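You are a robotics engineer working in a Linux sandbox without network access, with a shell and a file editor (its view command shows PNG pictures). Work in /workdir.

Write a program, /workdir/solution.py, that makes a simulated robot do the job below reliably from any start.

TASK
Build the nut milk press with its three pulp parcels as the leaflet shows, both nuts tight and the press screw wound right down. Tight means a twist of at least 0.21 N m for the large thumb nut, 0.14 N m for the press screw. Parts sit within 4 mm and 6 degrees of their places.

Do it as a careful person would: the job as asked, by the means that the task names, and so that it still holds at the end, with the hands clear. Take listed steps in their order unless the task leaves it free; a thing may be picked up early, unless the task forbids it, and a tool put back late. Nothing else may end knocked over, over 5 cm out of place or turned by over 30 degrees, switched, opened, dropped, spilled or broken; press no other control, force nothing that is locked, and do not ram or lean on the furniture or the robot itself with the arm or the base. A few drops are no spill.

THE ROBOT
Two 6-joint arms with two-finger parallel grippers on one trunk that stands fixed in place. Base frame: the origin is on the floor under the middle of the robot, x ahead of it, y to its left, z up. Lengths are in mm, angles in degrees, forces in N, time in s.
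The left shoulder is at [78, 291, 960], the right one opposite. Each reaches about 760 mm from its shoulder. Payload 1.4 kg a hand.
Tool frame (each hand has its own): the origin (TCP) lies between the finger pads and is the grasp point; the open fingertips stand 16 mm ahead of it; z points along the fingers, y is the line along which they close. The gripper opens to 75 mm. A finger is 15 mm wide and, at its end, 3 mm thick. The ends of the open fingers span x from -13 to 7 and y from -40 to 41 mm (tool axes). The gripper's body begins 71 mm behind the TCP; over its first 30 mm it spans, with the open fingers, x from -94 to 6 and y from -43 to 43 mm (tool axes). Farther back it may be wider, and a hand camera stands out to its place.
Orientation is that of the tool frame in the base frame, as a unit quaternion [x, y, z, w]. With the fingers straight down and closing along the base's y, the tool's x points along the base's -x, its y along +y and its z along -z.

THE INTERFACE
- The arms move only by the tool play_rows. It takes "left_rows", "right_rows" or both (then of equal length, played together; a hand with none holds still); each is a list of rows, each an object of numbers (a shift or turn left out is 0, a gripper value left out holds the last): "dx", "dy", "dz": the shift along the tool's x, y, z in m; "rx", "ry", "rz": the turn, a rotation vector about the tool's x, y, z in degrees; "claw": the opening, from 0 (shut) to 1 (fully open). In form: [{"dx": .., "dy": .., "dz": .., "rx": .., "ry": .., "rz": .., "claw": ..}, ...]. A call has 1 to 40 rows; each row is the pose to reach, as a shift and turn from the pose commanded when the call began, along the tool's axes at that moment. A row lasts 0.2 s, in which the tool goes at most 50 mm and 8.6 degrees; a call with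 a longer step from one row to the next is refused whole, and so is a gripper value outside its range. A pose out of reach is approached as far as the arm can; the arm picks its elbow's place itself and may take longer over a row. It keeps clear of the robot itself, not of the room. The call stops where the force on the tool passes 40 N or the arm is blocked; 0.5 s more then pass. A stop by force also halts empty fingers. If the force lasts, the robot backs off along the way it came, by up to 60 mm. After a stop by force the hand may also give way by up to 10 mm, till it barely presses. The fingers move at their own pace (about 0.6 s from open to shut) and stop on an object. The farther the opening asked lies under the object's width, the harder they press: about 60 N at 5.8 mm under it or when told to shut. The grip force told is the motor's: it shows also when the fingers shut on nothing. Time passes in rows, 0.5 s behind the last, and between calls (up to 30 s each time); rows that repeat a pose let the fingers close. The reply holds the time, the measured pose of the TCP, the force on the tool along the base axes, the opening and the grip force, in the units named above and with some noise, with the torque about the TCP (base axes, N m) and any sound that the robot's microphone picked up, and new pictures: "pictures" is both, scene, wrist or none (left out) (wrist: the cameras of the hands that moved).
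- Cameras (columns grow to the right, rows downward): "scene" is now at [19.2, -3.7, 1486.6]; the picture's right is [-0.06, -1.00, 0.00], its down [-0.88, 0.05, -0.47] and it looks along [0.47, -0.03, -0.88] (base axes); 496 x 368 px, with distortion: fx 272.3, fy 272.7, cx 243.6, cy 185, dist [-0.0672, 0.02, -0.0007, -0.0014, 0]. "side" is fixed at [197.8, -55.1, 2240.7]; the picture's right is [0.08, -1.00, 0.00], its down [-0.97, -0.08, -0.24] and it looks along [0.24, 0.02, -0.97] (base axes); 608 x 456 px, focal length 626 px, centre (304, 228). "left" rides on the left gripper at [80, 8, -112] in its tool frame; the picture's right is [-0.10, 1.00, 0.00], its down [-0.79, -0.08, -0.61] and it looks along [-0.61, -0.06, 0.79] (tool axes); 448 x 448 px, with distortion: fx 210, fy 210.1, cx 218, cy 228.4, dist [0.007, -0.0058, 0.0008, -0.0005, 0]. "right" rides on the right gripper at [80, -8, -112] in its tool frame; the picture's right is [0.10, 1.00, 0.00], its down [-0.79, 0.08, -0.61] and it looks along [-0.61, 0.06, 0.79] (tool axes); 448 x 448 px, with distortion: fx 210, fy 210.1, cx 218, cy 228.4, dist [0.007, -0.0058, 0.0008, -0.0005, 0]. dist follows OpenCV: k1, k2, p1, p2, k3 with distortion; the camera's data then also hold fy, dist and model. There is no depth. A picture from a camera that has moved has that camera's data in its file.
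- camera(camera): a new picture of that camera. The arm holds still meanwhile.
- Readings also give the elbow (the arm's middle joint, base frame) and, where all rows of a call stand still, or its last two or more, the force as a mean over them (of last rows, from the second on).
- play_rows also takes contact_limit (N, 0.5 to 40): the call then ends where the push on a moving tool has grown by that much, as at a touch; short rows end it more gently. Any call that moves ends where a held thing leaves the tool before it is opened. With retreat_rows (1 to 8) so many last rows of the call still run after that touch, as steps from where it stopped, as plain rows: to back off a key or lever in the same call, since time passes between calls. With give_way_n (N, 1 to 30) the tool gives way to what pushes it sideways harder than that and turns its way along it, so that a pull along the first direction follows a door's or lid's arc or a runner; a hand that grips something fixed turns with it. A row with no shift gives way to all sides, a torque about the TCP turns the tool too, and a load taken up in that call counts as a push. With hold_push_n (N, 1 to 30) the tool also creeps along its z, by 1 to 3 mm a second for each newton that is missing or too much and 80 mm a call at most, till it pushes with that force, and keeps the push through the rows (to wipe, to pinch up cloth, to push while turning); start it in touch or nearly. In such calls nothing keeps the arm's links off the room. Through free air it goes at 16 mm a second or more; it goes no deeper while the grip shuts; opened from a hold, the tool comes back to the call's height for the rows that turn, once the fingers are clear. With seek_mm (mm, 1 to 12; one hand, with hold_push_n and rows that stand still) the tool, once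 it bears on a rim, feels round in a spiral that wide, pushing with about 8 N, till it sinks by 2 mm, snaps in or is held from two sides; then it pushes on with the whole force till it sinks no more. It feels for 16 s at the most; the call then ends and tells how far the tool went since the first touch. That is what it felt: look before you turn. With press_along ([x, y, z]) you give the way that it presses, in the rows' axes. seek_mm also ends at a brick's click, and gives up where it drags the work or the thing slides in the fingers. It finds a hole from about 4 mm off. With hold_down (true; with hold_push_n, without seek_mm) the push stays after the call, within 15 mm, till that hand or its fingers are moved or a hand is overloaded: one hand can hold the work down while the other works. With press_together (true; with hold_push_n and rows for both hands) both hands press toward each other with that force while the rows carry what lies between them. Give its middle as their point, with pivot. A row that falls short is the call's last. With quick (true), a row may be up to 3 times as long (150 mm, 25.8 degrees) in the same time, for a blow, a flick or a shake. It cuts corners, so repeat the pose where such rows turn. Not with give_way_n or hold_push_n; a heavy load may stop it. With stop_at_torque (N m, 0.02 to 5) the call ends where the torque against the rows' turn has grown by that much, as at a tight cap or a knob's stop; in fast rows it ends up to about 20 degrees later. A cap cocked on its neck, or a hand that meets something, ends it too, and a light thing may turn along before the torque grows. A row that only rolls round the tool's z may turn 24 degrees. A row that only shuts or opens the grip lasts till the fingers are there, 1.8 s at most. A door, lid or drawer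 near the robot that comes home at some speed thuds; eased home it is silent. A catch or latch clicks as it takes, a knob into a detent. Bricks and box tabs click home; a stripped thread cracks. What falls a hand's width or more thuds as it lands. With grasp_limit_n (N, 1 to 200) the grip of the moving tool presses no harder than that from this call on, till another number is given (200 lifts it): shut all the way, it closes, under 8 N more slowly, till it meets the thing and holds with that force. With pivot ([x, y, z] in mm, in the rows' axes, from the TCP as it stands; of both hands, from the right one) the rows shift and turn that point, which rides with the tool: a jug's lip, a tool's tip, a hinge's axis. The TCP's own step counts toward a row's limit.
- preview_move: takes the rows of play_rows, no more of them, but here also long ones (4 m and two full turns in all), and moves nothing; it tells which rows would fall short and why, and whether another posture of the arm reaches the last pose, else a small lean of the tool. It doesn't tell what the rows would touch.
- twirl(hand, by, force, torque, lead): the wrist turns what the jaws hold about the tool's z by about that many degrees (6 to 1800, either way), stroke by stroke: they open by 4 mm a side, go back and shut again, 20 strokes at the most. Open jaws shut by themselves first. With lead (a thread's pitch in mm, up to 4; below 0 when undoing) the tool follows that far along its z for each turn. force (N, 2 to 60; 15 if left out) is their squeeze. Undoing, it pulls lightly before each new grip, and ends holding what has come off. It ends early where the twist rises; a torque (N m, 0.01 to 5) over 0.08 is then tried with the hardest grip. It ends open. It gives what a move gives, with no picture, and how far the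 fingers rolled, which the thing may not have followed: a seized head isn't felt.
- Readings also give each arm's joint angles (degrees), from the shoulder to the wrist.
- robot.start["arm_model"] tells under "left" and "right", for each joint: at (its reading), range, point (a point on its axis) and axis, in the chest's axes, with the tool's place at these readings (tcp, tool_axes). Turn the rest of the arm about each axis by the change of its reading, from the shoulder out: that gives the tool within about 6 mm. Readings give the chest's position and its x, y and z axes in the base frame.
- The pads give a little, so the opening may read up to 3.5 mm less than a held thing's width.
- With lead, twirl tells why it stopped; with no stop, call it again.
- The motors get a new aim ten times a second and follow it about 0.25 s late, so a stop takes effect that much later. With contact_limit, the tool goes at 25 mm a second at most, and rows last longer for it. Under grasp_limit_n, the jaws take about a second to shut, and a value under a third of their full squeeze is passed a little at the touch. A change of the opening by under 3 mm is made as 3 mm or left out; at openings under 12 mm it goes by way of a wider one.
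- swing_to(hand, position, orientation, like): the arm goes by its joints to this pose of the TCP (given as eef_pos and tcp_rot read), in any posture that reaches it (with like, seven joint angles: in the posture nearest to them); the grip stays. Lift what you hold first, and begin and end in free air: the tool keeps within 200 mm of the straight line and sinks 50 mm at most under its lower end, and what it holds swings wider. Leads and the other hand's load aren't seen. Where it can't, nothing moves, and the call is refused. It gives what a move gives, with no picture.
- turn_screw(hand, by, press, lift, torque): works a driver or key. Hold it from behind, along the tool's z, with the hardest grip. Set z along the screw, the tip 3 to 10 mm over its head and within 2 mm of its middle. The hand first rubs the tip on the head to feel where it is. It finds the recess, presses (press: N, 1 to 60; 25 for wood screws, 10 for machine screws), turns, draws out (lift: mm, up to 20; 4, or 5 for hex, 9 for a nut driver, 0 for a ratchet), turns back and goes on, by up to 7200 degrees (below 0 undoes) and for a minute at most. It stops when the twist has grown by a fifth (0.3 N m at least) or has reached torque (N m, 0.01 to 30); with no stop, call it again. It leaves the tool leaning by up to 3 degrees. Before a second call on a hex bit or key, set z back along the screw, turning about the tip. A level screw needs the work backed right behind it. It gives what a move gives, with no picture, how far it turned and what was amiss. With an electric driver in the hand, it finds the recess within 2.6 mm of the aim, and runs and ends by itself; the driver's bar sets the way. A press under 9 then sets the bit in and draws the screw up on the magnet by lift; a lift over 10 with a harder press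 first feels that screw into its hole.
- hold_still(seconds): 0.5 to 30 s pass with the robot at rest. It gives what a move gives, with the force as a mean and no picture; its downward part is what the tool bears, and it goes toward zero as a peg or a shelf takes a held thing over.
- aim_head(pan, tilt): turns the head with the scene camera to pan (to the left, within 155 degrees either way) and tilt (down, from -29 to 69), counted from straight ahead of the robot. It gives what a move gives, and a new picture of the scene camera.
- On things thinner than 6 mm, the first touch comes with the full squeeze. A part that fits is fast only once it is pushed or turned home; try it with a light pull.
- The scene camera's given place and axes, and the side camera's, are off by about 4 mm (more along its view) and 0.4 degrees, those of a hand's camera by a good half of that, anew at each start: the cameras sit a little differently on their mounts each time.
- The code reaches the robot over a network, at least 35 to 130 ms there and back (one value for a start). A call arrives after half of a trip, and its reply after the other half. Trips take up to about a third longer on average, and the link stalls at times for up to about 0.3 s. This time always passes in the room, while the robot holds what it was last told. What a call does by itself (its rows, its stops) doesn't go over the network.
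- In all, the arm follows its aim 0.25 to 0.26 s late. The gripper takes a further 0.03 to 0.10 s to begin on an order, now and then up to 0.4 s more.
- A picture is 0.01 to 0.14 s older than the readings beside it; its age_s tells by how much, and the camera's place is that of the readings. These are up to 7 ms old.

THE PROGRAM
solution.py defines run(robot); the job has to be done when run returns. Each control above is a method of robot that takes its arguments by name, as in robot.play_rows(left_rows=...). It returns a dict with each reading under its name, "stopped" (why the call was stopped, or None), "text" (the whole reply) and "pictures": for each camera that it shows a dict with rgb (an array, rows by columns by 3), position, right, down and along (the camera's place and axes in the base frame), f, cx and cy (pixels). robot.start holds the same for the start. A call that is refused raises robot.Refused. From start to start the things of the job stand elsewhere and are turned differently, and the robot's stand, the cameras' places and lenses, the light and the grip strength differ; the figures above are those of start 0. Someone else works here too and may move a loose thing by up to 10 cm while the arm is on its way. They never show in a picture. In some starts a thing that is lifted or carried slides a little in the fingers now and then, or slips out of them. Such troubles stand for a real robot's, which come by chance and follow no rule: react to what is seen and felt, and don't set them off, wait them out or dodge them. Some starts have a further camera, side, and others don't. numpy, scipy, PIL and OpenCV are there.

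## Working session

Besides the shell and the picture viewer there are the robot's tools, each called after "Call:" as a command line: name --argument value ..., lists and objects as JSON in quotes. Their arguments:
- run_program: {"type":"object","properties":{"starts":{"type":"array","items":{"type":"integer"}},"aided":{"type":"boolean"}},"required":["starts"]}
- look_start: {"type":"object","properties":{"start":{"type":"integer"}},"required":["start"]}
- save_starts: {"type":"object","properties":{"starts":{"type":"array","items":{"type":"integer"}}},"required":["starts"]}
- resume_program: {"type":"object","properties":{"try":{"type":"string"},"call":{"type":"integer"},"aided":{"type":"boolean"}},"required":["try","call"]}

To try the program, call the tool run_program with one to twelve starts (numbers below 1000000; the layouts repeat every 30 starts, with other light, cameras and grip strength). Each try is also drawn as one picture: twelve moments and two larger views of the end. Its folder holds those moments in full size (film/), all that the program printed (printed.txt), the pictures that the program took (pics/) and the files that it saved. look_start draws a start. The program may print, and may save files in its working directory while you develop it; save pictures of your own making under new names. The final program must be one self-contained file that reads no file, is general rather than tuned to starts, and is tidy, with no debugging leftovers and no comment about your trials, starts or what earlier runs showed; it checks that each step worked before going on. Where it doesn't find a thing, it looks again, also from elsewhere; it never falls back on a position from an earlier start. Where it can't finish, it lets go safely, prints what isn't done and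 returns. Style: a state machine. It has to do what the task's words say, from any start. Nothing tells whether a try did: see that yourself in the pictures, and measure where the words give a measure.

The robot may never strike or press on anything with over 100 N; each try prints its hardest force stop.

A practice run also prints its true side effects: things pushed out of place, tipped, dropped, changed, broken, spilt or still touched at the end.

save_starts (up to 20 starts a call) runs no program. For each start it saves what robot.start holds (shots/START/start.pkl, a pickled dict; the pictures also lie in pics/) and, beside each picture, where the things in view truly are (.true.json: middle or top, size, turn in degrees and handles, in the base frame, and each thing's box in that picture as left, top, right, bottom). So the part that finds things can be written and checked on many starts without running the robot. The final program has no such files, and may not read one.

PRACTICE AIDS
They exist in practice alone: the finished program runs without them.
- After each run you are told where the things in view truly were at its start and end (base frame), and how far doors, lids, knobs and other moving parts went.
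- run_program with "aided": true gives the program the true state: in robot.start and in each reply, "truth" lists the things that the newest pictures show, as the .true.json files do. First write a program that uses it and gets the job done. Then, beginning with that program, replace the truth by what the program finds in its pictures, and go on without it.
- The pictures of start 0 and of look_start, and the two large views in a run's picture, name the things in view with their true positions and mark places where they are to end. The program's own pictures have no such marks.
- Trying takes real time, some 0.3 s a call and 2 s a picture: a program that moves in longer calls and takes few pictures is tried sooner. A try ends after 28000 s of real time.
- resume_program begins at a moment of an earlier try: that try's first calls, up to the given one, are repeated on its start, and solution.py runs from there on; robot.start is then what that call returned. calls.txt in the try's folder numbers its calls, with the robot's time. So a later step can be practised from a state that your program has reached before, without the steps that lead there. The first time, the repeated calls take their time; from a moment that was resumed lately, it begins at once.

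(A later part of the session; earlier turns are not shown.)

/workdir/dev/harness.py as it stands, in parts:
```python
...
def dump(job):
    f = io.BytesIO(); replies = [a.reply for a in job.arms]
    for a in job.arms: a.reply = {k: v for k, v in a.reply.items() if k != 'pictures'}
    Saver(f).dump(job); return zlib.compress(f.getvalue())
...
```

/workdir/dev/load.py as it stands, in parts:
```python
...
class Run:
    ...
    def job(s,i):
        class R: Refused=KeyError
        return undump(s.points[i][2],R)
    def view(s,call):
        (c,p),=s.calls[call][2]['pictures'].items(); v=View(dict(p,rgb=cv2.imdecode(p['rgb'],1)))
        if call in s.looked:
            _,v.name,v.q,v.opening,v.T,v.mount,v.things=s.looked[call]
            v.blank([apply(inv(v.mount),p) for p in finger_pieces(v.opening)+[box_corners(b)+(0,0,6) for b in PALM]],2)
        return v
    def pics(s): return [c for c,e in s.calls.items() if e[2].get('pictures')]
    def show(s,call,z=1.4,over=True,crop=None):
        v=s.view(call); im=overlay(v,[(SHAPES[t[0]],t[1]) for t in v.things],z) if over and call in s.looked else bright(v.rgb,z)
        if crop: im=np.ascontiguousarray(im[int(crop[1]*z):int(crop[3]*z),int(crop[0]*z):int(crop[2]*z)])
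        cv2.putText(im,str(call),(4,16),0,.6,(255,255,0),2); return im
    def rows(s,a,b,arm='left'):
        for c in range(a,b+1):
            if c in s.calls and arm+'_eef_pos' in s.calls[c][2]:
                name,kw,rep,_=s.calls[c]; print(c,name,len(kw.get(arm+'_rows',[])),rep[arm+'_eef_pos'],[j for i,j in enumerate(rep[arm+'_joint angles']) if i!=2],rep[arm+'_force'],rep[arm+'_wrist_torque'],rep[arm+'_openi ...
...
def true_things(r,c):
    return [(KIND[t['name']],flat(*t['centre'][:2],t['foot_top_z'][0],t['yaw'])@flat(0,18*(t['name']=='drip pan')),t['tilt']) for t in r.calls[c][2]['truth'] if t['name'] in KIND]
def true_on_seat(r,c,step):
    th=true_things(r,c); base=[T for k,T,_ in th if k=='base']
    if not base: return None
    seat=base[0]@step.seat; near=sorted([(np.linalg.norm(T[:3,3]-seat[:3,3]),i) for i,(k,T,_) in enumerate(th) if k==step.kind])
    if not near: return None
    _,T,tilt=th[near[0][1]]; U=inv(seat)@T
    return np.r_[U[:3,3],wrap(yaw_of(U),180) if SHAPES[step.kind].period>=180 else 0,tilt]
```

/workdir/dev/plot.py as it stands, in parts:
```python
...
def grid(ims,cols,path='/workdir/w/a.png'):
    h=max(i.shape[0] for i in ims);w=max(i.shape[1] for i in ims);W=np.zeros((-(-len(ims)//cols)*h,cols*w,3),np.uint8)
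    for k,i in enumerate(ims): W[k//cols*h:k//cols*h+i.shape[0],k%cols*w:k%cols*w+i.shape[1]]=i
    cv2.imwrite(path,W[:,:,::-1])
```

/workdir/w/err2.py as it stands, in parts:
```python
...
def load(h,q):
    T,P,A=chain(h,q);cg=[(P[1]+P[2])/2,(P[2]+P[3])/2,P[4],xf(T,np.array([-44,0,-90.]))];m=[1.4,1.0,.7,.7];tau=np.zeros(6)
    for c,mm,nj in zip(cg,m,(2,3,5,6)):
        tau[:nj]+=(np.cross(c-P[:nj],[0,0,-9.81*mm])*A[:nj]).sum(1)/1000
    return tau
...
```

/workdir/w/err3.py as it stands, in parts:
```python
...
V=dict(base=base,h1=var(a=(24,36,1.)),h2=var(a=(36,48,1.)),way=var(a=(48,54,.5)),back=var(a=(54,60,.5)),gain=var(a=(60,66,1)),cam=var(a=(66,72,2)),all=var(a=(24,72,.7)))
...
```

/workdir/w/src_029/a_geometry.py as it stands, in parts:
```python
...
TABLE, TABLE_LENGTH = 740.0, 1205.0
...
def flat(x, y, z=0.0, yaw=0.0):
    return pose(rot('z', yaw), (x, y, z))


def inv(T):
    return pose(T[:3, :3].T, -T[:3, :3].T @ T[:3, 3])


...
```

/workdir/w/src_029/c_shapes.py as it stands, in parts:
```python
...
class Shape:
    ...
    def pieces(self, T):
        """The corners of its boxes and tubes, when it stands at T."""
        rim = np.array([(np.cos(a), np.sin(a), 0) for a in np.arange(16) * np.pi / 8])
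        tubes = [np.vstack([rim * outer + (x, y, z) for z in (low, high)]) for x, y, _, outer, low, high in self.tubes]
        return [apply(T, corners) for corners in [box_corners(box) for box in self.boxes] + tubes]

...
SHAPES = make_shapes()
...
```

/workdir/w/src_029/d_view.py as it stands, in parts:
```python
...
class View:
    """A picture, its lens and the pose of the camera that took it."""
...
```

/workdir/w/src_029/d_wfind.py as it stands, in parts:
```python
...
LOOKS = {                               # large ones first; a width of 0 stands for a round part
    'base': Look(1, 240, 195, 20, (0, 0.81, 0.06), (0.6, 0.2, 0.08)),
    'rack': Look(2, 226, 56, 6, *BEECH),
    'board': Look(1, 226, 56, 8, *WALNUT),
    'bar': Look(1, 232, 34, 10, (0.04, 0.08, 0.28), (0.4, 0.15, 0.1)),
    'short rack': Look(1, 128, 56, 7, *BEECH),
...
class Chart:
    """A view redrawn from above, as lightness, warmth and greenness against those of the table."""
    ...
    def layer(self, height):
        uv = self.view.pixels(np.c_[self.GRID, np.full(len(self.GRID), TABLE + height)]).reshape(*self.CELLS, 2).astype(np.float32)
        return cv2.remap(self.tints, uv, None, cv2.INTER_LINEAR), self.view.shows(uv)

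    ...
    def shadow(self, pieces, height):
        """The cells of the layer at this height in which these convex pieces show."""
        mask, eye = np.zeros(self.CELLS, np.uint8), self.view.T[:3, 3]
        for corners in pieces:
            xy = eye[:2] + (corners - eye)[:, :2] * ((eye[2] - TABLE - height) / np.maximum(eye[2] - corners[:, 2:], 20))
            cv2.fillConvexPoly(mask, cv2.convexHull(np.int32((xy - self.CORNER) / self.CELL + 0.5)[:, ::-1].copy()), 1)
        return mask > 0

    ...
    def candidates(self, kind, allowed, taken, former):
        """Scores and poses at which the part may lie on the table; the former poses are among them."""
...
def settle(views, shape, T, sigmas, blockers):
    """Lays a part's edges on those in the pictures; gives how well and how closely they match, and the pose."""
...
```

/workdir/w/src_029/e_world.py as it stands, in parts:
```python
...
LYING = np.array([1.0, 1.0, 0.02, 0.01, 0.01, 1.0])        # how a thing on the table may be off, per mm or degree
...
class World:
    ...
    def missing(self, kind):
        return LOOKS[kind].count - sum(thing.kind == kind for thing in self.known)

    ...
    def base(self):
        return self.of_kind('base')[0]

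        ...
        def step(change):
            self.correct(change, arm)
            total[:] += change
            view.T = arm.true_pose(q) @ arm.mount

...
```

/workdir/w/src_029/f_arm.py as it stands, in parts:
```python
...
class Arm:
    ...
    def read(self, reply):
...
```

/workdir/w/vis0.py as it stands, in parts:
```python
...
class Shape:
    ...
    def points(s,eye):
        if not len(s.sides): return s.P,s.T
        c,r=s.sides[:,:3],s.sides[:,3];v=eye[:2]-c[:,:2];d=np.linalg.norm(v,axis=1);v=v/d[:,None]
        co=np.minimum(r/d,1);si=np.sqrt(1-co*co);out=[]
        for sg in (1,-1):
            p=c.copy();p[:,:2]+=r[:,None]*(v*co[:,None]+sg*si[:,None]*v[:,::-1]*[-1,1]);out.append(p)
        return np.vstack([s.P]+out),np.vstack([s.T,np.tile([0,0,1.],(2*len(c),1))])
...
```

View /workdir/w/a.png

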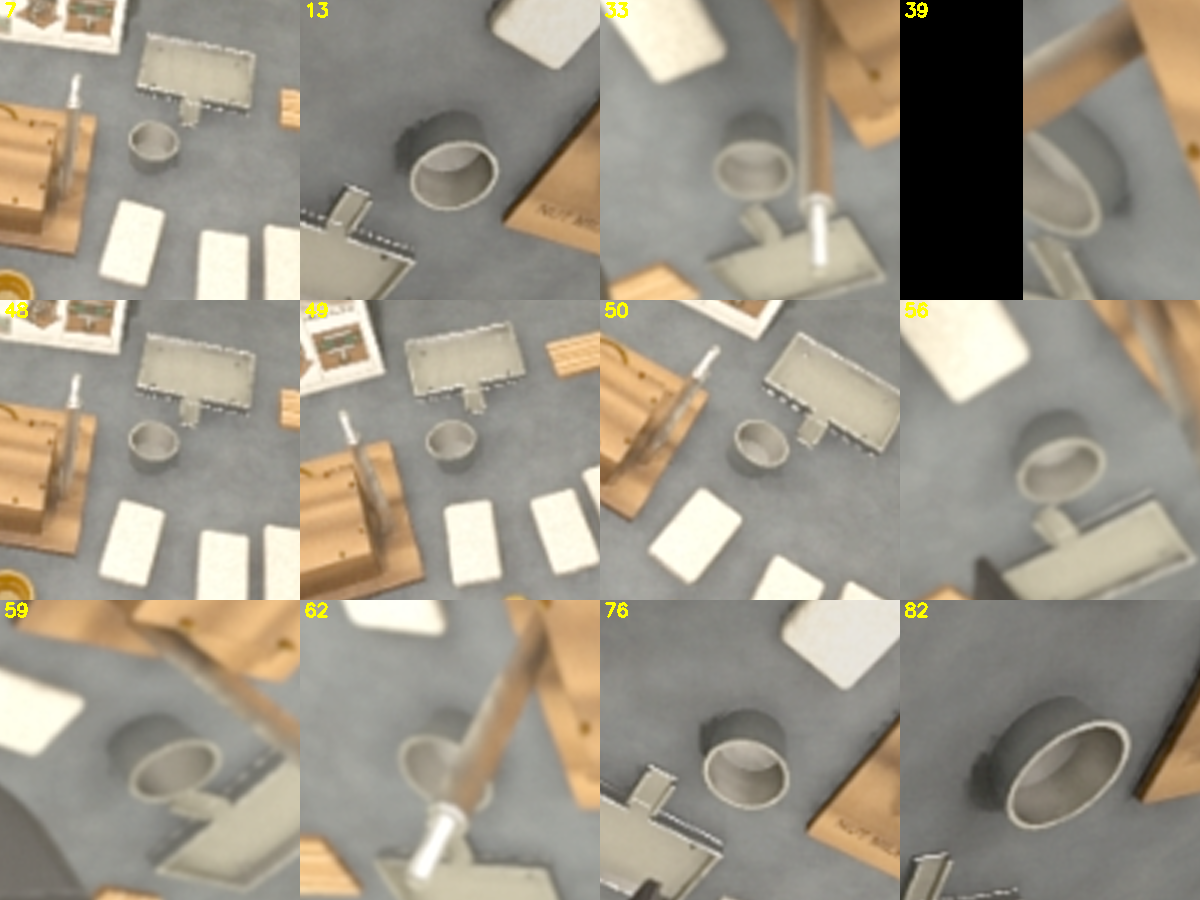

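```bash
cd /workdir && export OMP_NUM_THREADS=1 OPENBLAS_NUM_THREADS=1 && ls runs | tr '\n' ' ' | cut -c1-2000; du -sh runs; df -h . | tail -1; grep -n "'cup'\|'collar'\|'sieve'\|'screw'\|'holder'\|'nut'" src/c_shapes.py src/g_plan.py
cat > w/mkfirst.py <<'EOF'
exec(open('/workdir/dev/load.py').read())
out={}
for d in sorted(glob.glob('/workdir/runs/0[12]*_start*')):
    name=d.split('/')[-1]; st=int(name.split('start')[1])
    if st in out or name[:3] not in ('019','020','021','022','023','027','029'): continue
    try:
        r=Run(name); i=[k for k,p in enumerate(r.points) if p[1]=='search'][0]; J=r.job(i); last=r.points[i][0]
    except Exception as e: print(name,e); continue
    views=[(r.calls[c][0]=='aim_head',r.view(c)) for c in r.pics() if c<=last]
    for h,v in views: v.smooth=None
    th=true_things(r,[c for c in r.pics() if r.calls[c][0]=='aim_head'][0])
    out[st]=dict(views=views,things=[(t.kind,t.T) for t in J.world.known],table=J.world.table,truth=th)
    print(name,len(views),[k for k in LOOKS if J.world.missing(k)])
for o in out.values(): o['views']=[(h,v.__dict__) for h,v in o['views']]
pickle.dump(out,open('/workdir/w/first.pkl','wb'))
EOF
timeout 560 python w/mkfirst.py
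```

```text
003_start2 004_start0 005_start32 005_start62 006_start62 007_start0 007_start1 008_start0 009_start1 010_start62 011_start62 012_start33 012_start35 012_start38 012_start39 012_start40 012_start45 012_start46 012_start47 012_start48 012_start50 012_start55 012_start57 013_start2 013_start38 013_start39 014_start2 014_start39 014_start46 015_start2 015_start33 015_start39 015_start46 016_start2 016_start39 016_start46 017_start2 017_start40 017_start46 017_start63 018_start31 018_start34 018_start36 018_start40 018_start46 019_start36 020_start100 020_start101 020_start90 020_start91 020_start92 020_start93 020_start94 020_start95 020_start96 020_start97 020_start98 020_start99 021_start102 021_start103 021_start104 021_start105 021_start106 021_start107 021_start108 021_start109 021_start110 021_start111 021_start112 021_start113 022_start0 022_start1 023_start114 023_start115 023_start116 023_start117 023_start118 023_start119 023_start120 023_start121 023_start122 023_start123 023_start124 023_start125 024_start200 024_start201 024_start202 024_start203 024_start204 024_start205 024_start206 024_start207 024_start208 024_start209 024_start210 024_start211 025_start212 025_start213 025_start214 025_start215 025_start216 025_start217 026_start218 026_start219 026_start220 026_start221 026_start222 026_start223 026_start224 026_start225 027_start126 027_start127 027_start128 027_start129 027_start130 027_start131 027_start132 027_start133 027_start134 027_start135 027_start136 027_start137 028_start126 029_start138 029_start139 029_start140 029_start141 029_start142 029_start143 029_start144 029_start145 029_start146 029_start147 029_start148 029_start149 
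12G	runs
/dev/vda        252G   14G   68G  18% /
src/c_shapes.py:179:        'base': base, 'pan': pan, 'rack': rack, 'short rack': short, 'board': board, 'bar': bar, 'screw': screw, 'cup': cup,
src/c_shapes.py:182:        'sieve': Shape(0).tube(0, 0, 25.4, 28.6, 12, 24).tube(0, 0, 22, 24.6, 0, 12, foot=False, top=False).circle(0, 0, 1.5, 16.3),
src/c_shapes.py:183:        'collar': Shape(0).tube(0, 0, 4.2, 11, 0, 8, foot=False),
src/c_shapes.py:184:        'nut': Shape(0).tube(0, 0, 4.2, 14.5, 5.8, 15).tube(0, 0, 0, 7, 0, 5.8, foot=False, top=False).circle(0, 0, 0, 4.2).circle(0, 0, 0, 7),
src/c_shapes.py:185:        'holder': Shape(0).tube(0, 0, 6.5, 19, 0, 24),
src/g_plan.py:27:    'cup': Part(0.4, 20, around(55, 20, 36)),
src/g_plan.py:28:    'sieve': Part(0.4, 20, around(57, 13, 24)),
src/g_plan.py:38:    'collar': Part(0.2, 30, around(22, 1, 8)),
src/g_plan.py:39:    'nut': Part(0.5, 30, around(30, 5.5, 15)),
src/g_plan.py:40:    'screw': Part(0.5, 30, around(45, 39, 53)),
019_start36 list index out of rangeTraceback (most recent call last):
  File "/workdir/w/mkfirst.py", line 11, in <module>
    th=true_things(r,[c for c in r.pics() if r.calls[c][0]=='aim_head'][0])
  File "<string>", line 62, in true_things
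KeyError: 'truth'
```

```bash
cd /workdir && export OMP_NUM_THREADS=1 OPENBLAS_NUM_THREADS=1 && sed -i "s/th=true_things(r,\[c for c in r.pics() if r.calls\[c\]\[0\]=='aim_head'\]\[0\])/th=None/; s/,'022'//; s/'019',//" w/mkfirst.py && timeout 560 python w/mkfirst.py | grep -v "\[\]"; sed -n 150,190p src/c_shapes.py
cat > w/margins.py <<'EOF'
exec(open('/workdir/dev/load.py').read())
D=pickle.load(open('/workdir/w/first.pkl','rb'))
def views(o):
    for h,d in o['views']:
        v=View.__new__(View); v.__dict__.update(d); v.smooth=cv2.GaussianBlur(v.rgb.astype(np.float32),(0,0),0.7); yield h,v
if 147 in D and not any(k=='cup' for k,_ in D[147]['things']): D[147]['things'].append(('cup',flat(616.5,-37.5,TABLE)))
if __name__=='__main__':
  res={}
  for st,o in D.items():
    h,v=next(views(o)); ch=Chart(v,o['table'])
    for kind,T in o['things']:
        others=[(SHAPES[k],U) for k,U in o['things'] if U is not T and (LOOKS[k].width and not LOOKS[kind].width)]
        taken=[p for s,U in others for p in s.pieces(U)]
        c=[(s,U) for s,U in ch.candidates(kind,o['table'],taken,[]) if np.linalg.norm(U[:2,3]-T[:2,3])<max(20,LOOKS[kind].length/4)]
        q=settle([v],SHAPES[kind],T,LYING*[5,5,.5,1,1,3],others)[0]
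        s=max([s for s,_ in c],default=0); res.setdefault(kind,[]).append((s*q*q,s,q,st))
  for kind,l in res.items():
    l.sort(); print(kind,len(l),'median %.2f'%l[len(l)//2][0],' '.join('%d:%.2f(%.2f,%.2f)'%(x[3],*x[:3]) for x in l[:7]))
EOF
timeout 500 python w/margins.py
```

```text
020_start91 13 ['holder']
020_start95 13 ['holder']
020_start99 13 ['holder']
021_start102 13 ['holder']
021_start103 13 ['holder']
021_start105 13 ['holder']
021_start106 13 ['holder']
021_start107 13 ['holder']
023_start115 13 ['holder']
023_start116 13 ['holder']
023_start118 13 ['short rack', 'parcel', 'pan', 'nut', 'collar']
023_start121 13 ['holder']
023_start125 13 ['holder']
027_start126 13 ['holder']
027_start129 13 ['holder']
027_start132 13 ['holder']
027_start133 13 ['holder']
027_start135 13 ['holder']
027_start136 13 ['holder']
027_start137 13 ['holder']
029_start145 13 ['holder']
029_start146 13 ['holder']
029_start147 13 ['cup']
    base.tube(0, RING_Y, 28.2, 31.2, 13.6, 19.4, foot=False).circle(0, RING_Y, 13.6, 28.2, wall=6)
    base.tubes += [(i * x, POST_Y + j * y, 0, 2.5, 67.5, 74) for x, y in ((74, 30), (50, 52)) for i in (-1, 1) for j in (-1, 1)]
    rack, short = Shape().box(0, 226, 56, 0, 8), Shape().box(0, 128, 56, 0, 10)
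    board = Shape().box(0, 226, 56, 0, 11.5).tube(0, 0, 20.5, 23.3, 11.5, 16, foot=False)
    bar = Shape().box(0, 232, 34, 0, 14).circle(0, 0, 14, 10.6).circle(0, 0, 14, 6.4)
    for x in (-POST_X, POST_X):
        base.tube(x, POST_Y, 0, 7.3, 13.6, SHOULDER_Z, foot=False).tube(x, POST_Y, 0, 3.7, SHOULDER_Z, STUD_Z - 0.5, foot=False)
        rack.circle(x, 0, 8, 8.4)
        board.circle(x, 0, 11.5, 8.4)
        bar.circle(x, 0, 14, 4.6)
    for y in (-19.2, -16.2, -7.4, -4.4, 4.4, 7.4, 16.2, 19.2):
        rack.line((-78, y, 8), (78, y, 8), spacing=16)
        short.line((-64, y, 10), (64, y, 10), spacing=16)
    pan = Shape(360).solid(-70, 70, -48, 48, 0, 2).solid(-70, 70, 46, 48, 0, 17).solid(-10, 10, -84, -48, 0, 2)
    for side in (-1, 1):
        for inset in (0, 2):
            x, y = side * (70 - inset), 48 - inset
            pan.path([(side * 10, -y), (x, -y), (x, y), (0, y)], 17)
            pan.line((side * (10 - inset), -48, 10.5), (side * (10 - inset), -84, 10.5))
        pan.path([(0, -84), (side * 10, -84), (side * 10, -48), (side * 70, -48), (side * 70, 48), (0, 48)], 0, 9)
        pan.solid(*sorted((side * 68, side * 70)), -48, 48, 0, 17).solid(*sorted((side * 10, side * 70)), -48, -46, 0, 17)
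        pan.solid(*sorted((side * 8, side * 10)), -84, -48, 0, 10.5)
    cup = Shape(0).circle(0, 0, 36, 27.6).circle(0, 0, 36, 25.3).circle(0, 0, 0, 24.7)
    cup.tubes += [(0, 0, 0, 24.7, 0, 14), (0, 0, 25.3, 27.6, 14, 36)]
    screw = Shape(60, skin=2.7).tube(0, 0, 0, 4.8, 0, 40, top=False)
    screw.tubes.append((0, 0, 0, 24, 37.5, 55))
    for z in (53, 40):
        screw.loop([(22.7 + 1.3 * np.cos(6 * a)) * np.array([np.cos(a), np.sin(a)]) for a in np.arange(48) * np.pi / 24], z, 53 - z)
    return {
        'base': base, 'pan': pan, 'rack': rack, 'short rack': short, 'board': board, 'bar': bar, 'screw': screw, 'cup': cup,
        'parcel': Shape(skin=2).cushion(98.5, 51.6, 16.5, 4.2, 7), 'held parcel': Shape(skin=2).cushion(98.2, 50.6, 16, 4.2, 0),
        'block': Shape(0).tube(0, 0, 0, 18.2, 0, 16), 'held block': Shape(0).tube(0, 0, 0, 17.6, 0, 16),
        'sieve': Shape(0).tube(0, 0, 25.4, 28.6, 12, 24).tube(0, 0, 22, 24.6, 0, 12, foot=False, top=False).circle(0, 0, 1.5, 16.3),
        'collar': Shape(0).tube(0, 0, 4.2, 11, 0, 8, foot=False),
        'nut': Shape(0).tube(0, 0, 4.2, 14.5, 5.8, 15).tube(0, 0, 0, 7, 0, 5.8, foot=False, top=False).circle(0, 0, 0, 4.2).circle(0, 0, 0, 7),
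        'holder': Shape(0).tube(0, 0, 6.5, 19, 0, 24),
    }


SHAPES = make_shapes()

parcel 177 median 0.67 143:0.47(0.62,0.87) 147:0.47(0.63,0.87) 147:0.48(0.64,0.87) 129:0.51(0.67,0.87) 129:0.51(0.68,0.87) 143:0.53(0.71,0.87) 100:0.54(0.72,0.86)
pan 59 median 0.55 148:0.48(0.74,0.80) 129:0.49(0.71,0.83) 96:0.49(0.72,0.83) 112:0.50(0.69,0.85) 117:0.50(0.72,0.83) 102:0.50(0.74,0.83) 126:0.50(0.73,0.83)
board 60 median 0.44 120:0.22(0.42,0.72) 90:0.28(0.48,0.76) 146:0.34(0.59,0.76) 126:0.34(0.51,0.82) 116:0.35(0.55,0.79) 117:0.36(0.59,0.79) 96:0.37(0.55,0.82)
rack 120 median 0.49 126:0.32(0.51,0.79) 141:0.34(0.60,0.75) 126:0.35(0.56,0.79) 116:0.35(0.56,0.79) 146:0.35(0.55,0.80) 120:0.37(0.61,0.78) 96:0.37(0.55,0.82)
bar 60 median 0.48 129:0.33(0.47,0.84) 99:0.34(0.49,0.83) 105:0.41(0.59,0.84) 126:0.42(0.58,0.85) 135:0.43(0.60,0.85) 141:0.44(0.61,0.85) 128:0.45(0.64,0.84)
base 60 median 0.43 126:0.37(0.63,0.77) 102:0.37(0.57,0.81) 132:0.38(0.59,0.80) 116:0.38(0.63,0.78) 121:0.38(0.64,0.77) 148:0.39(0.64,0.78) 120:0.40(0.63,0.80)
short rack 59 median 0.46 110:0.00(0.00,0.79) 116:0.30(0.56,0.73) 146:0.34(0.61,0.74) 126:0.34(0.53,0.80) 120:0.34(0.60,0.75) 102:0.35(0.59,0.78) 96:0.36(0.56,0.80)
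block 60 median 0.56 146:0.43(0.60,0.84) 116:0.44(0.62,0.85) 126:0.45(0.62,0.85) 122:0.46(0.63,0.85) 117:0.46(0.64,0.84) 91:0.46(0.64,0.85) 96:0.47(0.65,0.85)
nut 118 median 0.56 144:0.47(0.66,0.84) 146:0.47(0.67,0.83) 112:0.48(0.68,0.84) 105:0.48(0.71,0.83) 141:0.49(0.66,0.86) 97:0.49(0.74,0.82) 91:0.49(0.67,0.86)
collar 118 median 0.41 123:0.00(0.00,0.80) 123:0.00(0.00,0.80) 149:0.00(0.00,0.81) 93:0.00(0.00,0.82) 98:0.00(0.00,0.84) 93:0.00(0.00,0.84) 90:0.00(0.00,0.85)
sieve 60 median 0.46 115:0.25(0.39,0.80) 145:0.26(0.41,0.79) 130:0.33(0.48,0.84) 104:0.35(0.49,0.84) 144:0.35(0.51,0.83) 114:0.35(0.49,0.85) 105:0.36(0.49,0.85)
screw 60 median 0.41 116:0.00(0.00,0.77) 146:0.28(0.51,0.75) 101:0.30(0.51,0.77) 102:0.31(0.45,0.83) 100:0.33(0.55,0.78) 141:0.34(0.57,0.77) 126:0.34(0.49,0.84)
holder 39 median 0.41 114:0.12(0.26,0.66) 144:0.13(0.27,0.70) 96:0.25(0.38,0.82) 110:0.29(0.48,0.78) 142:0.29(0.48,0.78) 112:0.29(0.43,0.82) 140:0.30(0.46,0.80)
cup 60 median 0.42 147:0.16(0.23,0.83) 105:0.29(0.42,0.83) 117:0.29(0.40,0.85) 100:0.30(0.43,0.84) 140:0.31(0.43,0.85) 136:0.32(0.44,0.85) 110:0.35(0.52,0.82)
```

```bash
cd /workdir && export OMP_NUM_THREADS=1 OPENBLAS_NUM_THREADS=1 && cat > w/m2.py <<'EOF'
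__name__='x'
exec(open('/workdir/w/margins.py').read())
kind=sys.argv[1]; hs=list(map(float,sys.argv[2:])); res={h:[] for h in hs}
for st,o in D.items():
    Ts=[T for k,T in o['things'] if k==kind]
    if not Ts: continue
    T=Ts[0]; best={h:[0,0,0,0] for h in hs}
    for head,v in views(o):
        ch=Chart(v,o['table'])
        if not ch.usable: continue
        others=[(SHAPES[k],U) for k,U in o['things'] if U is not T]
        taken=[p for s,U in others for p in s.pieces(U)]
        for h in hs:
            LOOKS[kind].height=h
            for s,U in ch.candidates(kind,o['table'],taken,[]):
                if s<0.3: continue
                q,cl,U=settle([v],SHAPES[kind],U,LYING*[5,5,.5,1,1,3],others)
                i=(0 if head else 1) if np.linalg.norm(U[:2,3]-T[:2,3])<12 else (2 if head else 3)
                best[h][i]=max(best[h][i],s*q*q)
    for h in hs: res[h].append(best[h]+[st])
for h in hs:
    a=np.array(res[h]); print(kind,h)
    for i,n in enumerate(['head','hand','false head','false hand']):
        k=np.argsort(a[:,i]*(1 if i<2 else -1))[:6]; print('   ',n,'median %.2f'%np.median(a[:,i]),' '.join('%d:%.2f'%(a[j,4],a[j,i]) for j in k))
EOF
(python w/m2.py cup 18 27 33 36 > w/o1.txt &  python w/m2.py sieve 15 20 24 > w/o2.txt; wait); cat w/o1.txt w/o2.txt
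```

```text
cup 18.0
    head median 0.42 147:0.00 117:0.29 105:0.29 100:0.30 140:0.31 136:0.31
    hand median 0.39 140:0.00 147:0.00 117:0.24 110:0.25 143:0.27 135:0.29
    false head median 0.14 134:0.20 129:0.20 143:0.20 114:0.19 104:0.19 90:0.18
    false hand median 0.14 119:0.22 101:0.21 113:0.19 145:0.19 90:0.18 127:0.17
cup 27.0
    head median 0.43 147:0.00 117:0.29 105:0.29 100:0.30 140:0.32 136:0.33
    hand median 0.40 140:0.00 147:0.00 117:0.26 143:0.28 110:0.30 127:0.30
    false head median 0.14 134:0.21 114:0.21 144:0.20 129:0.20 143:0.19 120:0.19
    false hand median 0.14 101:0.22 113:0.20 109:0.18 139:0.18 127:0.17 97:0.17
cup 33.0
    head median 0.43 147:0.00 105:0.29 117:0.29 100:0.30 140:0.32 136:0.33
    hand median 0.40 140:0.00 147:0.00 143:0.26 117:0.27 127:0.30 138:0.32
    false head median 0.14 114:0.21 144:0.21 134:0.21 129:0.20 143:0.20 104:0.20
    false hand median 0.14 101:0.21 109:0.18 98:0.18 113:0.17 139:0.17 111:0.17
cup 36.0
    head median 0.43 147:0.00 105:0.29 117:0.29 100:0.30 140:0.32 136:0.33
    hand median 0.40 140:0.00 147:0.00 117:0.27 143:0.28 127:0.31 135:0.31
    false head median 0.14 134:0.21 114:0.21 144:0.21 129:0.20 104:0.19 143:0.19
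    false hand median 0.14 113:0.20 135:0.18 139:0.17 98:0.17 143:0.17 101:0.17
sieve 15.0
    head median 0.46 145:0.25 115:0.25 130:0.33 114:0.35 104:0.35 144:0.35
    hand median 0.33 115:0.26 149:0.27 112:0.27 142:0.28 109:0.28 145:0.28
    false head median 0.00 100:0.00 101:0.00 90:0.00 91:0.00 92:0.00 93:0.00
    false hand median 0.00 145:0.10 100:0.00 90:0.00 101:0.00 92:0.00 93:0.00
sieve 20.0
    head median 0.46 115:0.25 145:0.27 130:0.34 104:0.34 114:0.35 138:0.35
    hand median 0.35 108:0.28 145:0.28 112:0.28 115:0.28 139:0.29 117:0.29
    false head median 0.00 100:0.00 101:0.00 90:0.00 91:0.00 92:0.00 93:0.00
    false hand median 0.00 108:0.22 90:0.20 136:0.20 107:0.20 97:0.20 138:0.20
sieve 24.0
    head median 0.45 115:0.26 145:0.27 104:0.35 138:0.36 114:0.36 134:0.36
    hand median 0.37 145:0.28 112:0.28 139:0.29 115:0.30 149:0.31 127:0.32
    false head median 0.00 100:0.00 101:0.00 90:0.00 91:0.00 92:0.00 93:0.00
    false hand median 0.00 138:0.28 136:0.22 108:0.22 90:0.21 99:0.21 127:0.19
```

```bash
cd /workdir && export OMP_NUM_THREADS=1 OPENBLAS_NUM_THREADS=1 && cat > w/m3.py <<'EOF'
__name__='x'
exec(open('/workdir/w/margins.py').read())
kind='cup'; hs=eval(sys.argv[1]); res={h:[] for h in hs}
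def rims(ch,allowed,taken,size,full,side):
    tints,seen=ch.layer(36); L=np.ascontiguousarray(tints[...,0])
    ridge=np.clip(cv2.morphologyEx(L,cv2.MORPH_TOPHAT,np.ones((size,size)))/full,0,1)*seen*~ch.shadow(taken,36)
    off=np.abs(np.hypot(*np.mgrid[-16:17,-16:17])*2.5-26.5); ring=np.clip(1.5-off/2,0,1); band=(off>5)&(off<10)
    score=cv2.filter2D(np.float32(ridge),-1,np.float32(ring/ring.sum()-side*band/band.sum()))*allowed
    peaks=(score>0.2)&(score==cv2.dilate(score,np.ones((21,21))))
    return [(score[i,j],flat(*(ch.CORNER+2.5*np.array([i,j])),TABLE)) for i,j in sorted(np.argwhere(peaks),key=lambda p:-score[tuple(p)])[:5]]
for st,o in D.items():
    Ts=[T for k,T in o['things'] if k==kind]
    if not Ts: continue
    T=Ts[0]; best={h:[0,0,0,0] for h in hs}
    for head,v in views(o):
        ch=Chart(v,o['table'])
        if not ch.usable: continue
        others=[(SHAPES[k],U) for k,U in o['things'] if U is not T]
        taken=[p for s,U in others if s.period for p in s.pieces(U)]
        for h in hs:
            for s,U in rims(ch,o['table'],taken,*h):
                q,cl,U=settle([v],SHAPES[kind],U,LYING*[5,5,.5,1,1,3],[x for x in others if x[0].period])
                i=(0 if head else 1) if np.linalg.norm(U[:2,3]-T[:2,3])<12 else (2 if head else 3)
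                if any(k=='sieve' and np.linalg.norm(U[:2,3]-V[:2,3])<25 for k,V in o['things']): continue
                best[h][i]=max(best[h][i],s*q*q)
    for h in hs: res[h].append(best[h]+[st])
for h in hs:
    a=np.array(res[h]); print(kind,h)
    for i,n in enumerate(['head','hand','false head','false hand']):
        k=np.argsort(a[:,i]*(1 if i<2 else -1))[:6]; print('   ',n,'median %.2f'%np.median(a[:,i]),' '.join('%d:%.2f'%(a[j,4],a[j,i]) for j in k))
EOF
(python w/m3.py "[(5,.12,1),(5,.06,1)]" > w/o1.txt &  python w/m3.py "[(3,.06,1),(5,.2,1)]" > w/o2.txt; wait); cat w/o1.txt w/o2.txt
```

```text
cup (5, 0.12, 1)
    head median 0.29 101:0.00 98:0.00 120:0.00 135:0.00 141:0.00 112:0.16
    hand median 0.40 94:0.18 124:0.23 132:0.28 115:0.29 122:0.30 102:0.30
    false head median 0.15 142:0.23 135:0.21 134:0.20 140:0.19 104:0.18 105:0.18
    false hand median 0.13 99:0.22 112:0.19 142:0.17 127:0.17 93:0.16 129:0.16
cup (5, 0.06, 1)
    head median 0.33 101:0.00 93:0.00 120:0.00 141:0.00 135:0.21 97:0.22
    hand median 0.39 94:0.21 124:0.29 126:0.29 132:0.30 115:0.30 109:0.30
    false head median 0.18 142:0.28 112:0.24 127:0.23 135:0.23 123:0.22 140:0.22
    false hand median 0.15 99:0.24 93:0.23 123:0.21 127:0.21 112:0.20 138:0.19
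cup (3, 0.06, 1)
    head median 0.25 101:0.00 93:0.00 105:0.00 98:0.00 120:0.00 112:0.00
    hand median 0.39 94:0.16 124:0.26 132:0.27 137:0.29 126:0.30 122:0.30
    false head median 0.00 142:0.16 135:0.15 134:0.12 140:0.12 110:0.11 113:0.11
    false hand median 0.10 112:0.15 99:0.14 127:0.13 119:0.13 109:0.13 138:0.13
cup (5, 0.2, 1)
    head median 0.23 101:0.00 93:0.00 98:0.00 97:0.00 105:0.00 112:0.00
    hand median 0.38 94:0.12 124:0.17 132:0.24 115:0.24 108:0.25 102:0.25
    false head median 0.00 134:0.17 135:0.16 142:0.16 140:0.15 130:0.14 104:0.13
    false hand median 0.11 112:0.17 99:0.17 142:0.14 110:0.14 134:0.14 125:0.13
```

```bash
cd /workdir && export OMP_NUM_THREADS=1 OPENBLAS_NUM_THREADS=1 && cat > w/v1.py <<'EOF'
exec(open('/workdir/dev/load.py').read())
r=Run('029_start143')
pics=[c for c in r.pics() if 1165<c<1290 and (c<1196 or c>1275)]
print(pics)
r.rows(1178,1192)
for c in pics:
    print(c,[ (np.round(T[:3,3]),t) for k,T,t in true_things(r,c) if k=='nut'])
grid([r.show(c,1.6,False,(110,130,330,350)) for c in pics[:12]],4,'/workdir/w/a.png')
EOF
python w/v1.py
```

```text
[1169, 1173, 1176, 1180, 1183, 1189, 1194, 1195, 1281, 1284, 1289]
1178 play_rows 2 [438.2, 405.4, 980.3] [-22.5, 23.7, 76.1, 75.5, 88.6, 79.8] [2.1, 1.1, 0.8] [0.02, 0.02, -0.02] 29.0 26.3 
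1179 play_rows 1 [438.2, 405.1, 980.0] [-22.5, 23.7, 76.1, 75.5, 88.6, 79.8] [1.2, 0.6, 0.4] [0.01, 0.02, -0.01] 29.0 26.6 
1181 play_rows 7 [437.7, 405.5, 973.0] [-22.5, 24.5, 76.5, 75.3, 88.6, 79.8] [-8.5, -2.8, -0.6] [0.06, -0.04, -0.01] 29.0 26.1 
1182 play_rows 1 [438.2, 404.9, 974.5] [-22.4, 24.5, 76.2, 75.5, 88.6, 79.8] [0.9, 1.0, 2.6] [0.03, 0.06, -0.05] 29.0 26.0 
1184 play_rows 1 [438.1, 405.4, 974.6] [-22.5, 24.5, 76.2, 75.5, 88.6, 79.8] [1.1, 1.2, 1.3] [-0.02, 0.02, -0.01] 29.0 25.7 
1185 play_rows 1 [438.0, 405.4, 974.6] [-22.5, 24.5, 76.2, 75.4, 88.6, 79.8] [1.7, 0.1, 0.9] [-0.02, 0.04, -0.02] 56.0 0.2 
1186 play_rows 1 [438.0, 405.4, 974.6] [-22.5, 24.5, 76.2, 75.4, 88.6, 79.8] [1.6, 0.7, 1.0] [-0.03, 0.02, 0.0] 56.0 0.0 
1187 play_rows 4 [437.5, 407.5, 972.2] [-22.4, 23.3, 78.4, 73.3, 89.5, 79.8] [7.7, 3.2, 2.0] [-0.11, 0.02, 0.02] 56.0 0.0 
1188 play_rows 1 [436.8, 407.2, 971.2] [-22.5, 23.3, 78.5, 73.2, 89.3, 79.8] [0.5, -0.1, 0.1] [0.04, -0.01, 0.03] 56.0 0.0 
1190 play_rows 2 [436.8, 407.4, 971.3] [-22.5, 23.3, 78.5, 73.3, 89.3, 79.8] [2.3, 0.7, 1.9] [0.0, 0.01, -0.01] 56.0 0.0 
1191 play_rows 0 [436.8, 407.4, 971.3] [-22.5, 23.3, 78.5, 73.3, 89.3, 79.8] [2.3, 0.0, 0.9] [0.01, -0.01, -0.02] 56.0 0.2 
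1192 swing_to 0 [436.8, 407.2, 971.0] [-22.5, 23.3, 78.6, 73.2, 89.3, 79.8] [0.1, 0.1, 0.2] [-0.01, 0.01, -0.01] 56.0 0.1 
1169 [(array([ 362., -131.,  767.]), 2)]
1173 [(array([438., 405., 968.]), 0)]
1176 [(array([439., 405., 957.]), 0)]
1180 [(array([439., 402., 957.]), 1)]
1183 [(array([439., 402., 952.]), 1)]
1189 [(array([ 54., 414.,   0.]), 180)]
1194 [(array([ 54., 414.,   0.]), 180)]
1195 [(array([ 54., 414.,   0.]), 180)]
1281 [(array([ 54., 414.,   0.]), 180)]
1284 [(array([ 54., 414.,   0.]), 180)]
1289 [(array([ 54., 414.,   0.]), 180)]
```

View /workdir/w/a.png

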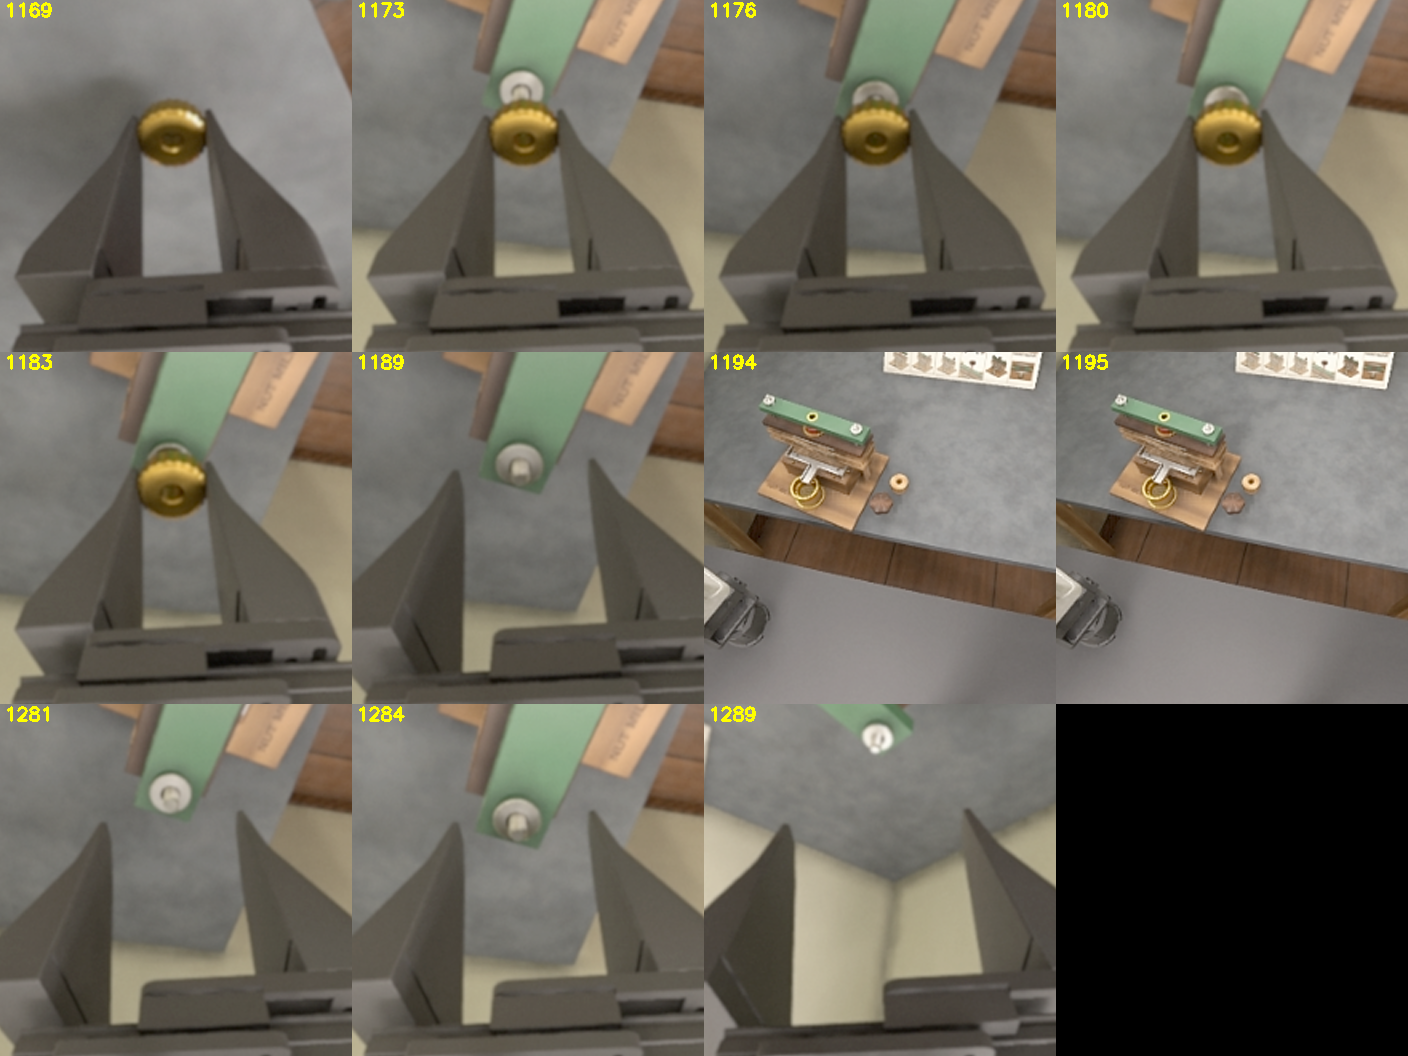

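```bash
cd /workdir && export OMP_NUM_THREADS=1 OPENBLAS_NUM_THREADS=1 && grep -n "STUD_Z\b.*=" src/*.py | head -3; cat > w/nuts.py <<'EOF'
exec(open('/workdir/dev/load.py').read())
out=[]
for d in sorted(glob.glob('/workdir/runs/02[379]_start*')):
    name=d.split('/')[-1]; r=Run(name); pts=r.points
    for i,(c0,state,_) in enumerate(pts):
        if state!='fit' or i+1>=len(pts): continue
        J=r.job(i)
        if J.step.kind not in ('nut','collar'): continue
        c1=pts[i+1][0]; rows=[]
        prev=[c for c in r.pics() if c<=c0][-3:]
        for c in [c for c in r.pics() if c0<c<=c1]:
            L=r.looked.get(c)
            if not L or 'truth' not in r.calls[c][2]: continue
            held=[t for t in L[6] if t[3]]; base=[t for t in L[6] if t[0]=='base'][0][1]
            tr=true_on_seat(r,c,J.step)
            if not held or tr is None or np.hypot(*tr[:2])>30: continue
            seat=base@J.step.seat; b=(inv(seat)@held[0][1])[:3,3]; cam=(inv(seat)@L[4])[:3,3]
            u=cam[:2]/np.linalg.norm(cam[:2]); e=b-tr[:3]
            rows.append((c,tr[2],e[2],e[:2]@u,e[0]*u[1]-e[1]*u[0],np.hypot(*tr[:2])))
        if rows:
            a=np.array(rows); out.append((name,J.step.kind,J.done,a))
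            print(name[4:],J.step.kind,J.done,len(a),'err z %.1f toward cam %.1f side %.1f'%tuple(a[:,2:5].mean(0)),'last true z %.0f aside %.1f'%(a[-1,1],a[-1,5]))
pickle.dump(out,open('/workdir/w/nuts.pkl','wb'))
for k in ('nut','collar'):
    a=np.array([x[3][:,2:5].mean(0) for x in out if x[1]==k]); print(k,len(a),a.mean(0),a.std(0),np.corrcoef(a.T)[0])
EOF
timeout 570 python w/nuts.py | grep -v "collar 1"
```

```text
src/c_shapes.py:144:SHOULDER_Z, STUD_Z = 178.0, 212.0
src/c_shapes.py:156:        base.tube(x, POST_Y, 0, 7.3, 13.6, SHOULDER_Z, foot=False).tube(x, POST_Y, 0, 3.7, SHOULDER_Z, STUD_Z - 0.5, foot=False)
start114 nut 15 4 err z -0.7 toward cam 1.2 side -0.3 last true z 7 aside 0.9
start115 nut 14 4 err z 0.6 toward cam 0.0 side -0.6 last true z 7 aside 0.2
start116 nut 14 4 err z -1.2 toward cam -1.1 side -0.8 last true z 10 aside 0.9
start117 nut 14 4 err z -0.0 toward cam 0.4 side 0.7 last true z 7 aside 0.6
start119 nut 14 4 err z -1.1 toward cam -0.8 side -1.7 last true z 11 aside 2.0
start120 nut 14 4 err z -1.2 toward cam -0.3 side -1.3 last true z 7 aside 1.0
start121 nut 14 4 err z 0.6 toward cam 0.0 side -1.4 last true z 10 aside 1.4
start122 nut 15 4 err z -2.2 toward cam -1.1 side -0.7 last true z 11 aside 1.2
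start123 nut 14 4 err z -0.0 toward cam 0.6 side -2.6 last true z 7 aside 1.4
start124 nut 15 4 err z -1.0 toward cam 0.0 side -1.8 last true z 11 aside 1.7
start125 nut 14 4 err z 0.6 toward cam 0.2 side -1.2 last true z 7 aside 1.1
start126 nut 14 4 err z -0.3 toward cam -0.5 side -1.0 last true z 7 aside 0.7
start127 nut 14 4 err z -0.7 toward cam -0.0 side 0.0 last true z 7 aside 0.4
start130 nut 14 7 err z 0.5 toward cam -1.1 side 0.5 last true z 7 aside 0.5
start132 nut 14 4 err z -0.7 toward cam 0.5 side -2.0 last true z 7 aside 1.2
start134 nut 14 4 err z -0.8 toward cam -0.1 side 0.6 last true z 7 aside 0.3
start137 nut 14 4 err z -1.5 toward cam -0.4 side 0.1 last true z 10 aside 0.6
start138 nut 14 4 err z -0.8 toward cam -1.5 side -0.6 last true z 7 aside 0.9
start139 nut 15 4 err z -0.8 toward cam 0.2 side -1.8 last true z 7 aside 0.6
start140 nut 15 4 err z -1.3 toward cam 0.6 side -1.9 last true z 7 aside 0.5
start141 nut 14 4 err z 0.7 toward cam -0.3 side -0.1 last true z 7 aside 0.2
start142 nut 14 4 err z 0.3 toward cam 0.2 side -1.7 last true z 7 aside 1.5
start143 nut 14 4 err z -2.8 toward cam -1.7 side -2.0 last true z 12 aside 3.0
start144 nut 15 4 err z -1.2 toward cam -0.5 side -1.3 last true z 7 aside 0.6
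start145 nut 14 4 err z 0.4 toward cam -0.4 side -1.2 last true z 7 aside 0.7
start146 nut 14 4 err z -0.2 toward cam -0.6 side -0.2 last true z 7 aside 0.2
start148 nut 14 4 err z -0.3 toward cam -0.9 side -0.3 last true z 10 aside 0.7
start149 nut 14 4 err z -0.3 toward cam -0.3 side -1.1 last true z 7 aside 0.3
nut 28 [-0.55 -0.27 -0.92] [0.85 0.66 0.85] [1.   0.36 0.21]
collar 58 [ 0.5  -0.98 -0.03] [1.02 1.45 0.82] [1.   0.67 0.06]
```

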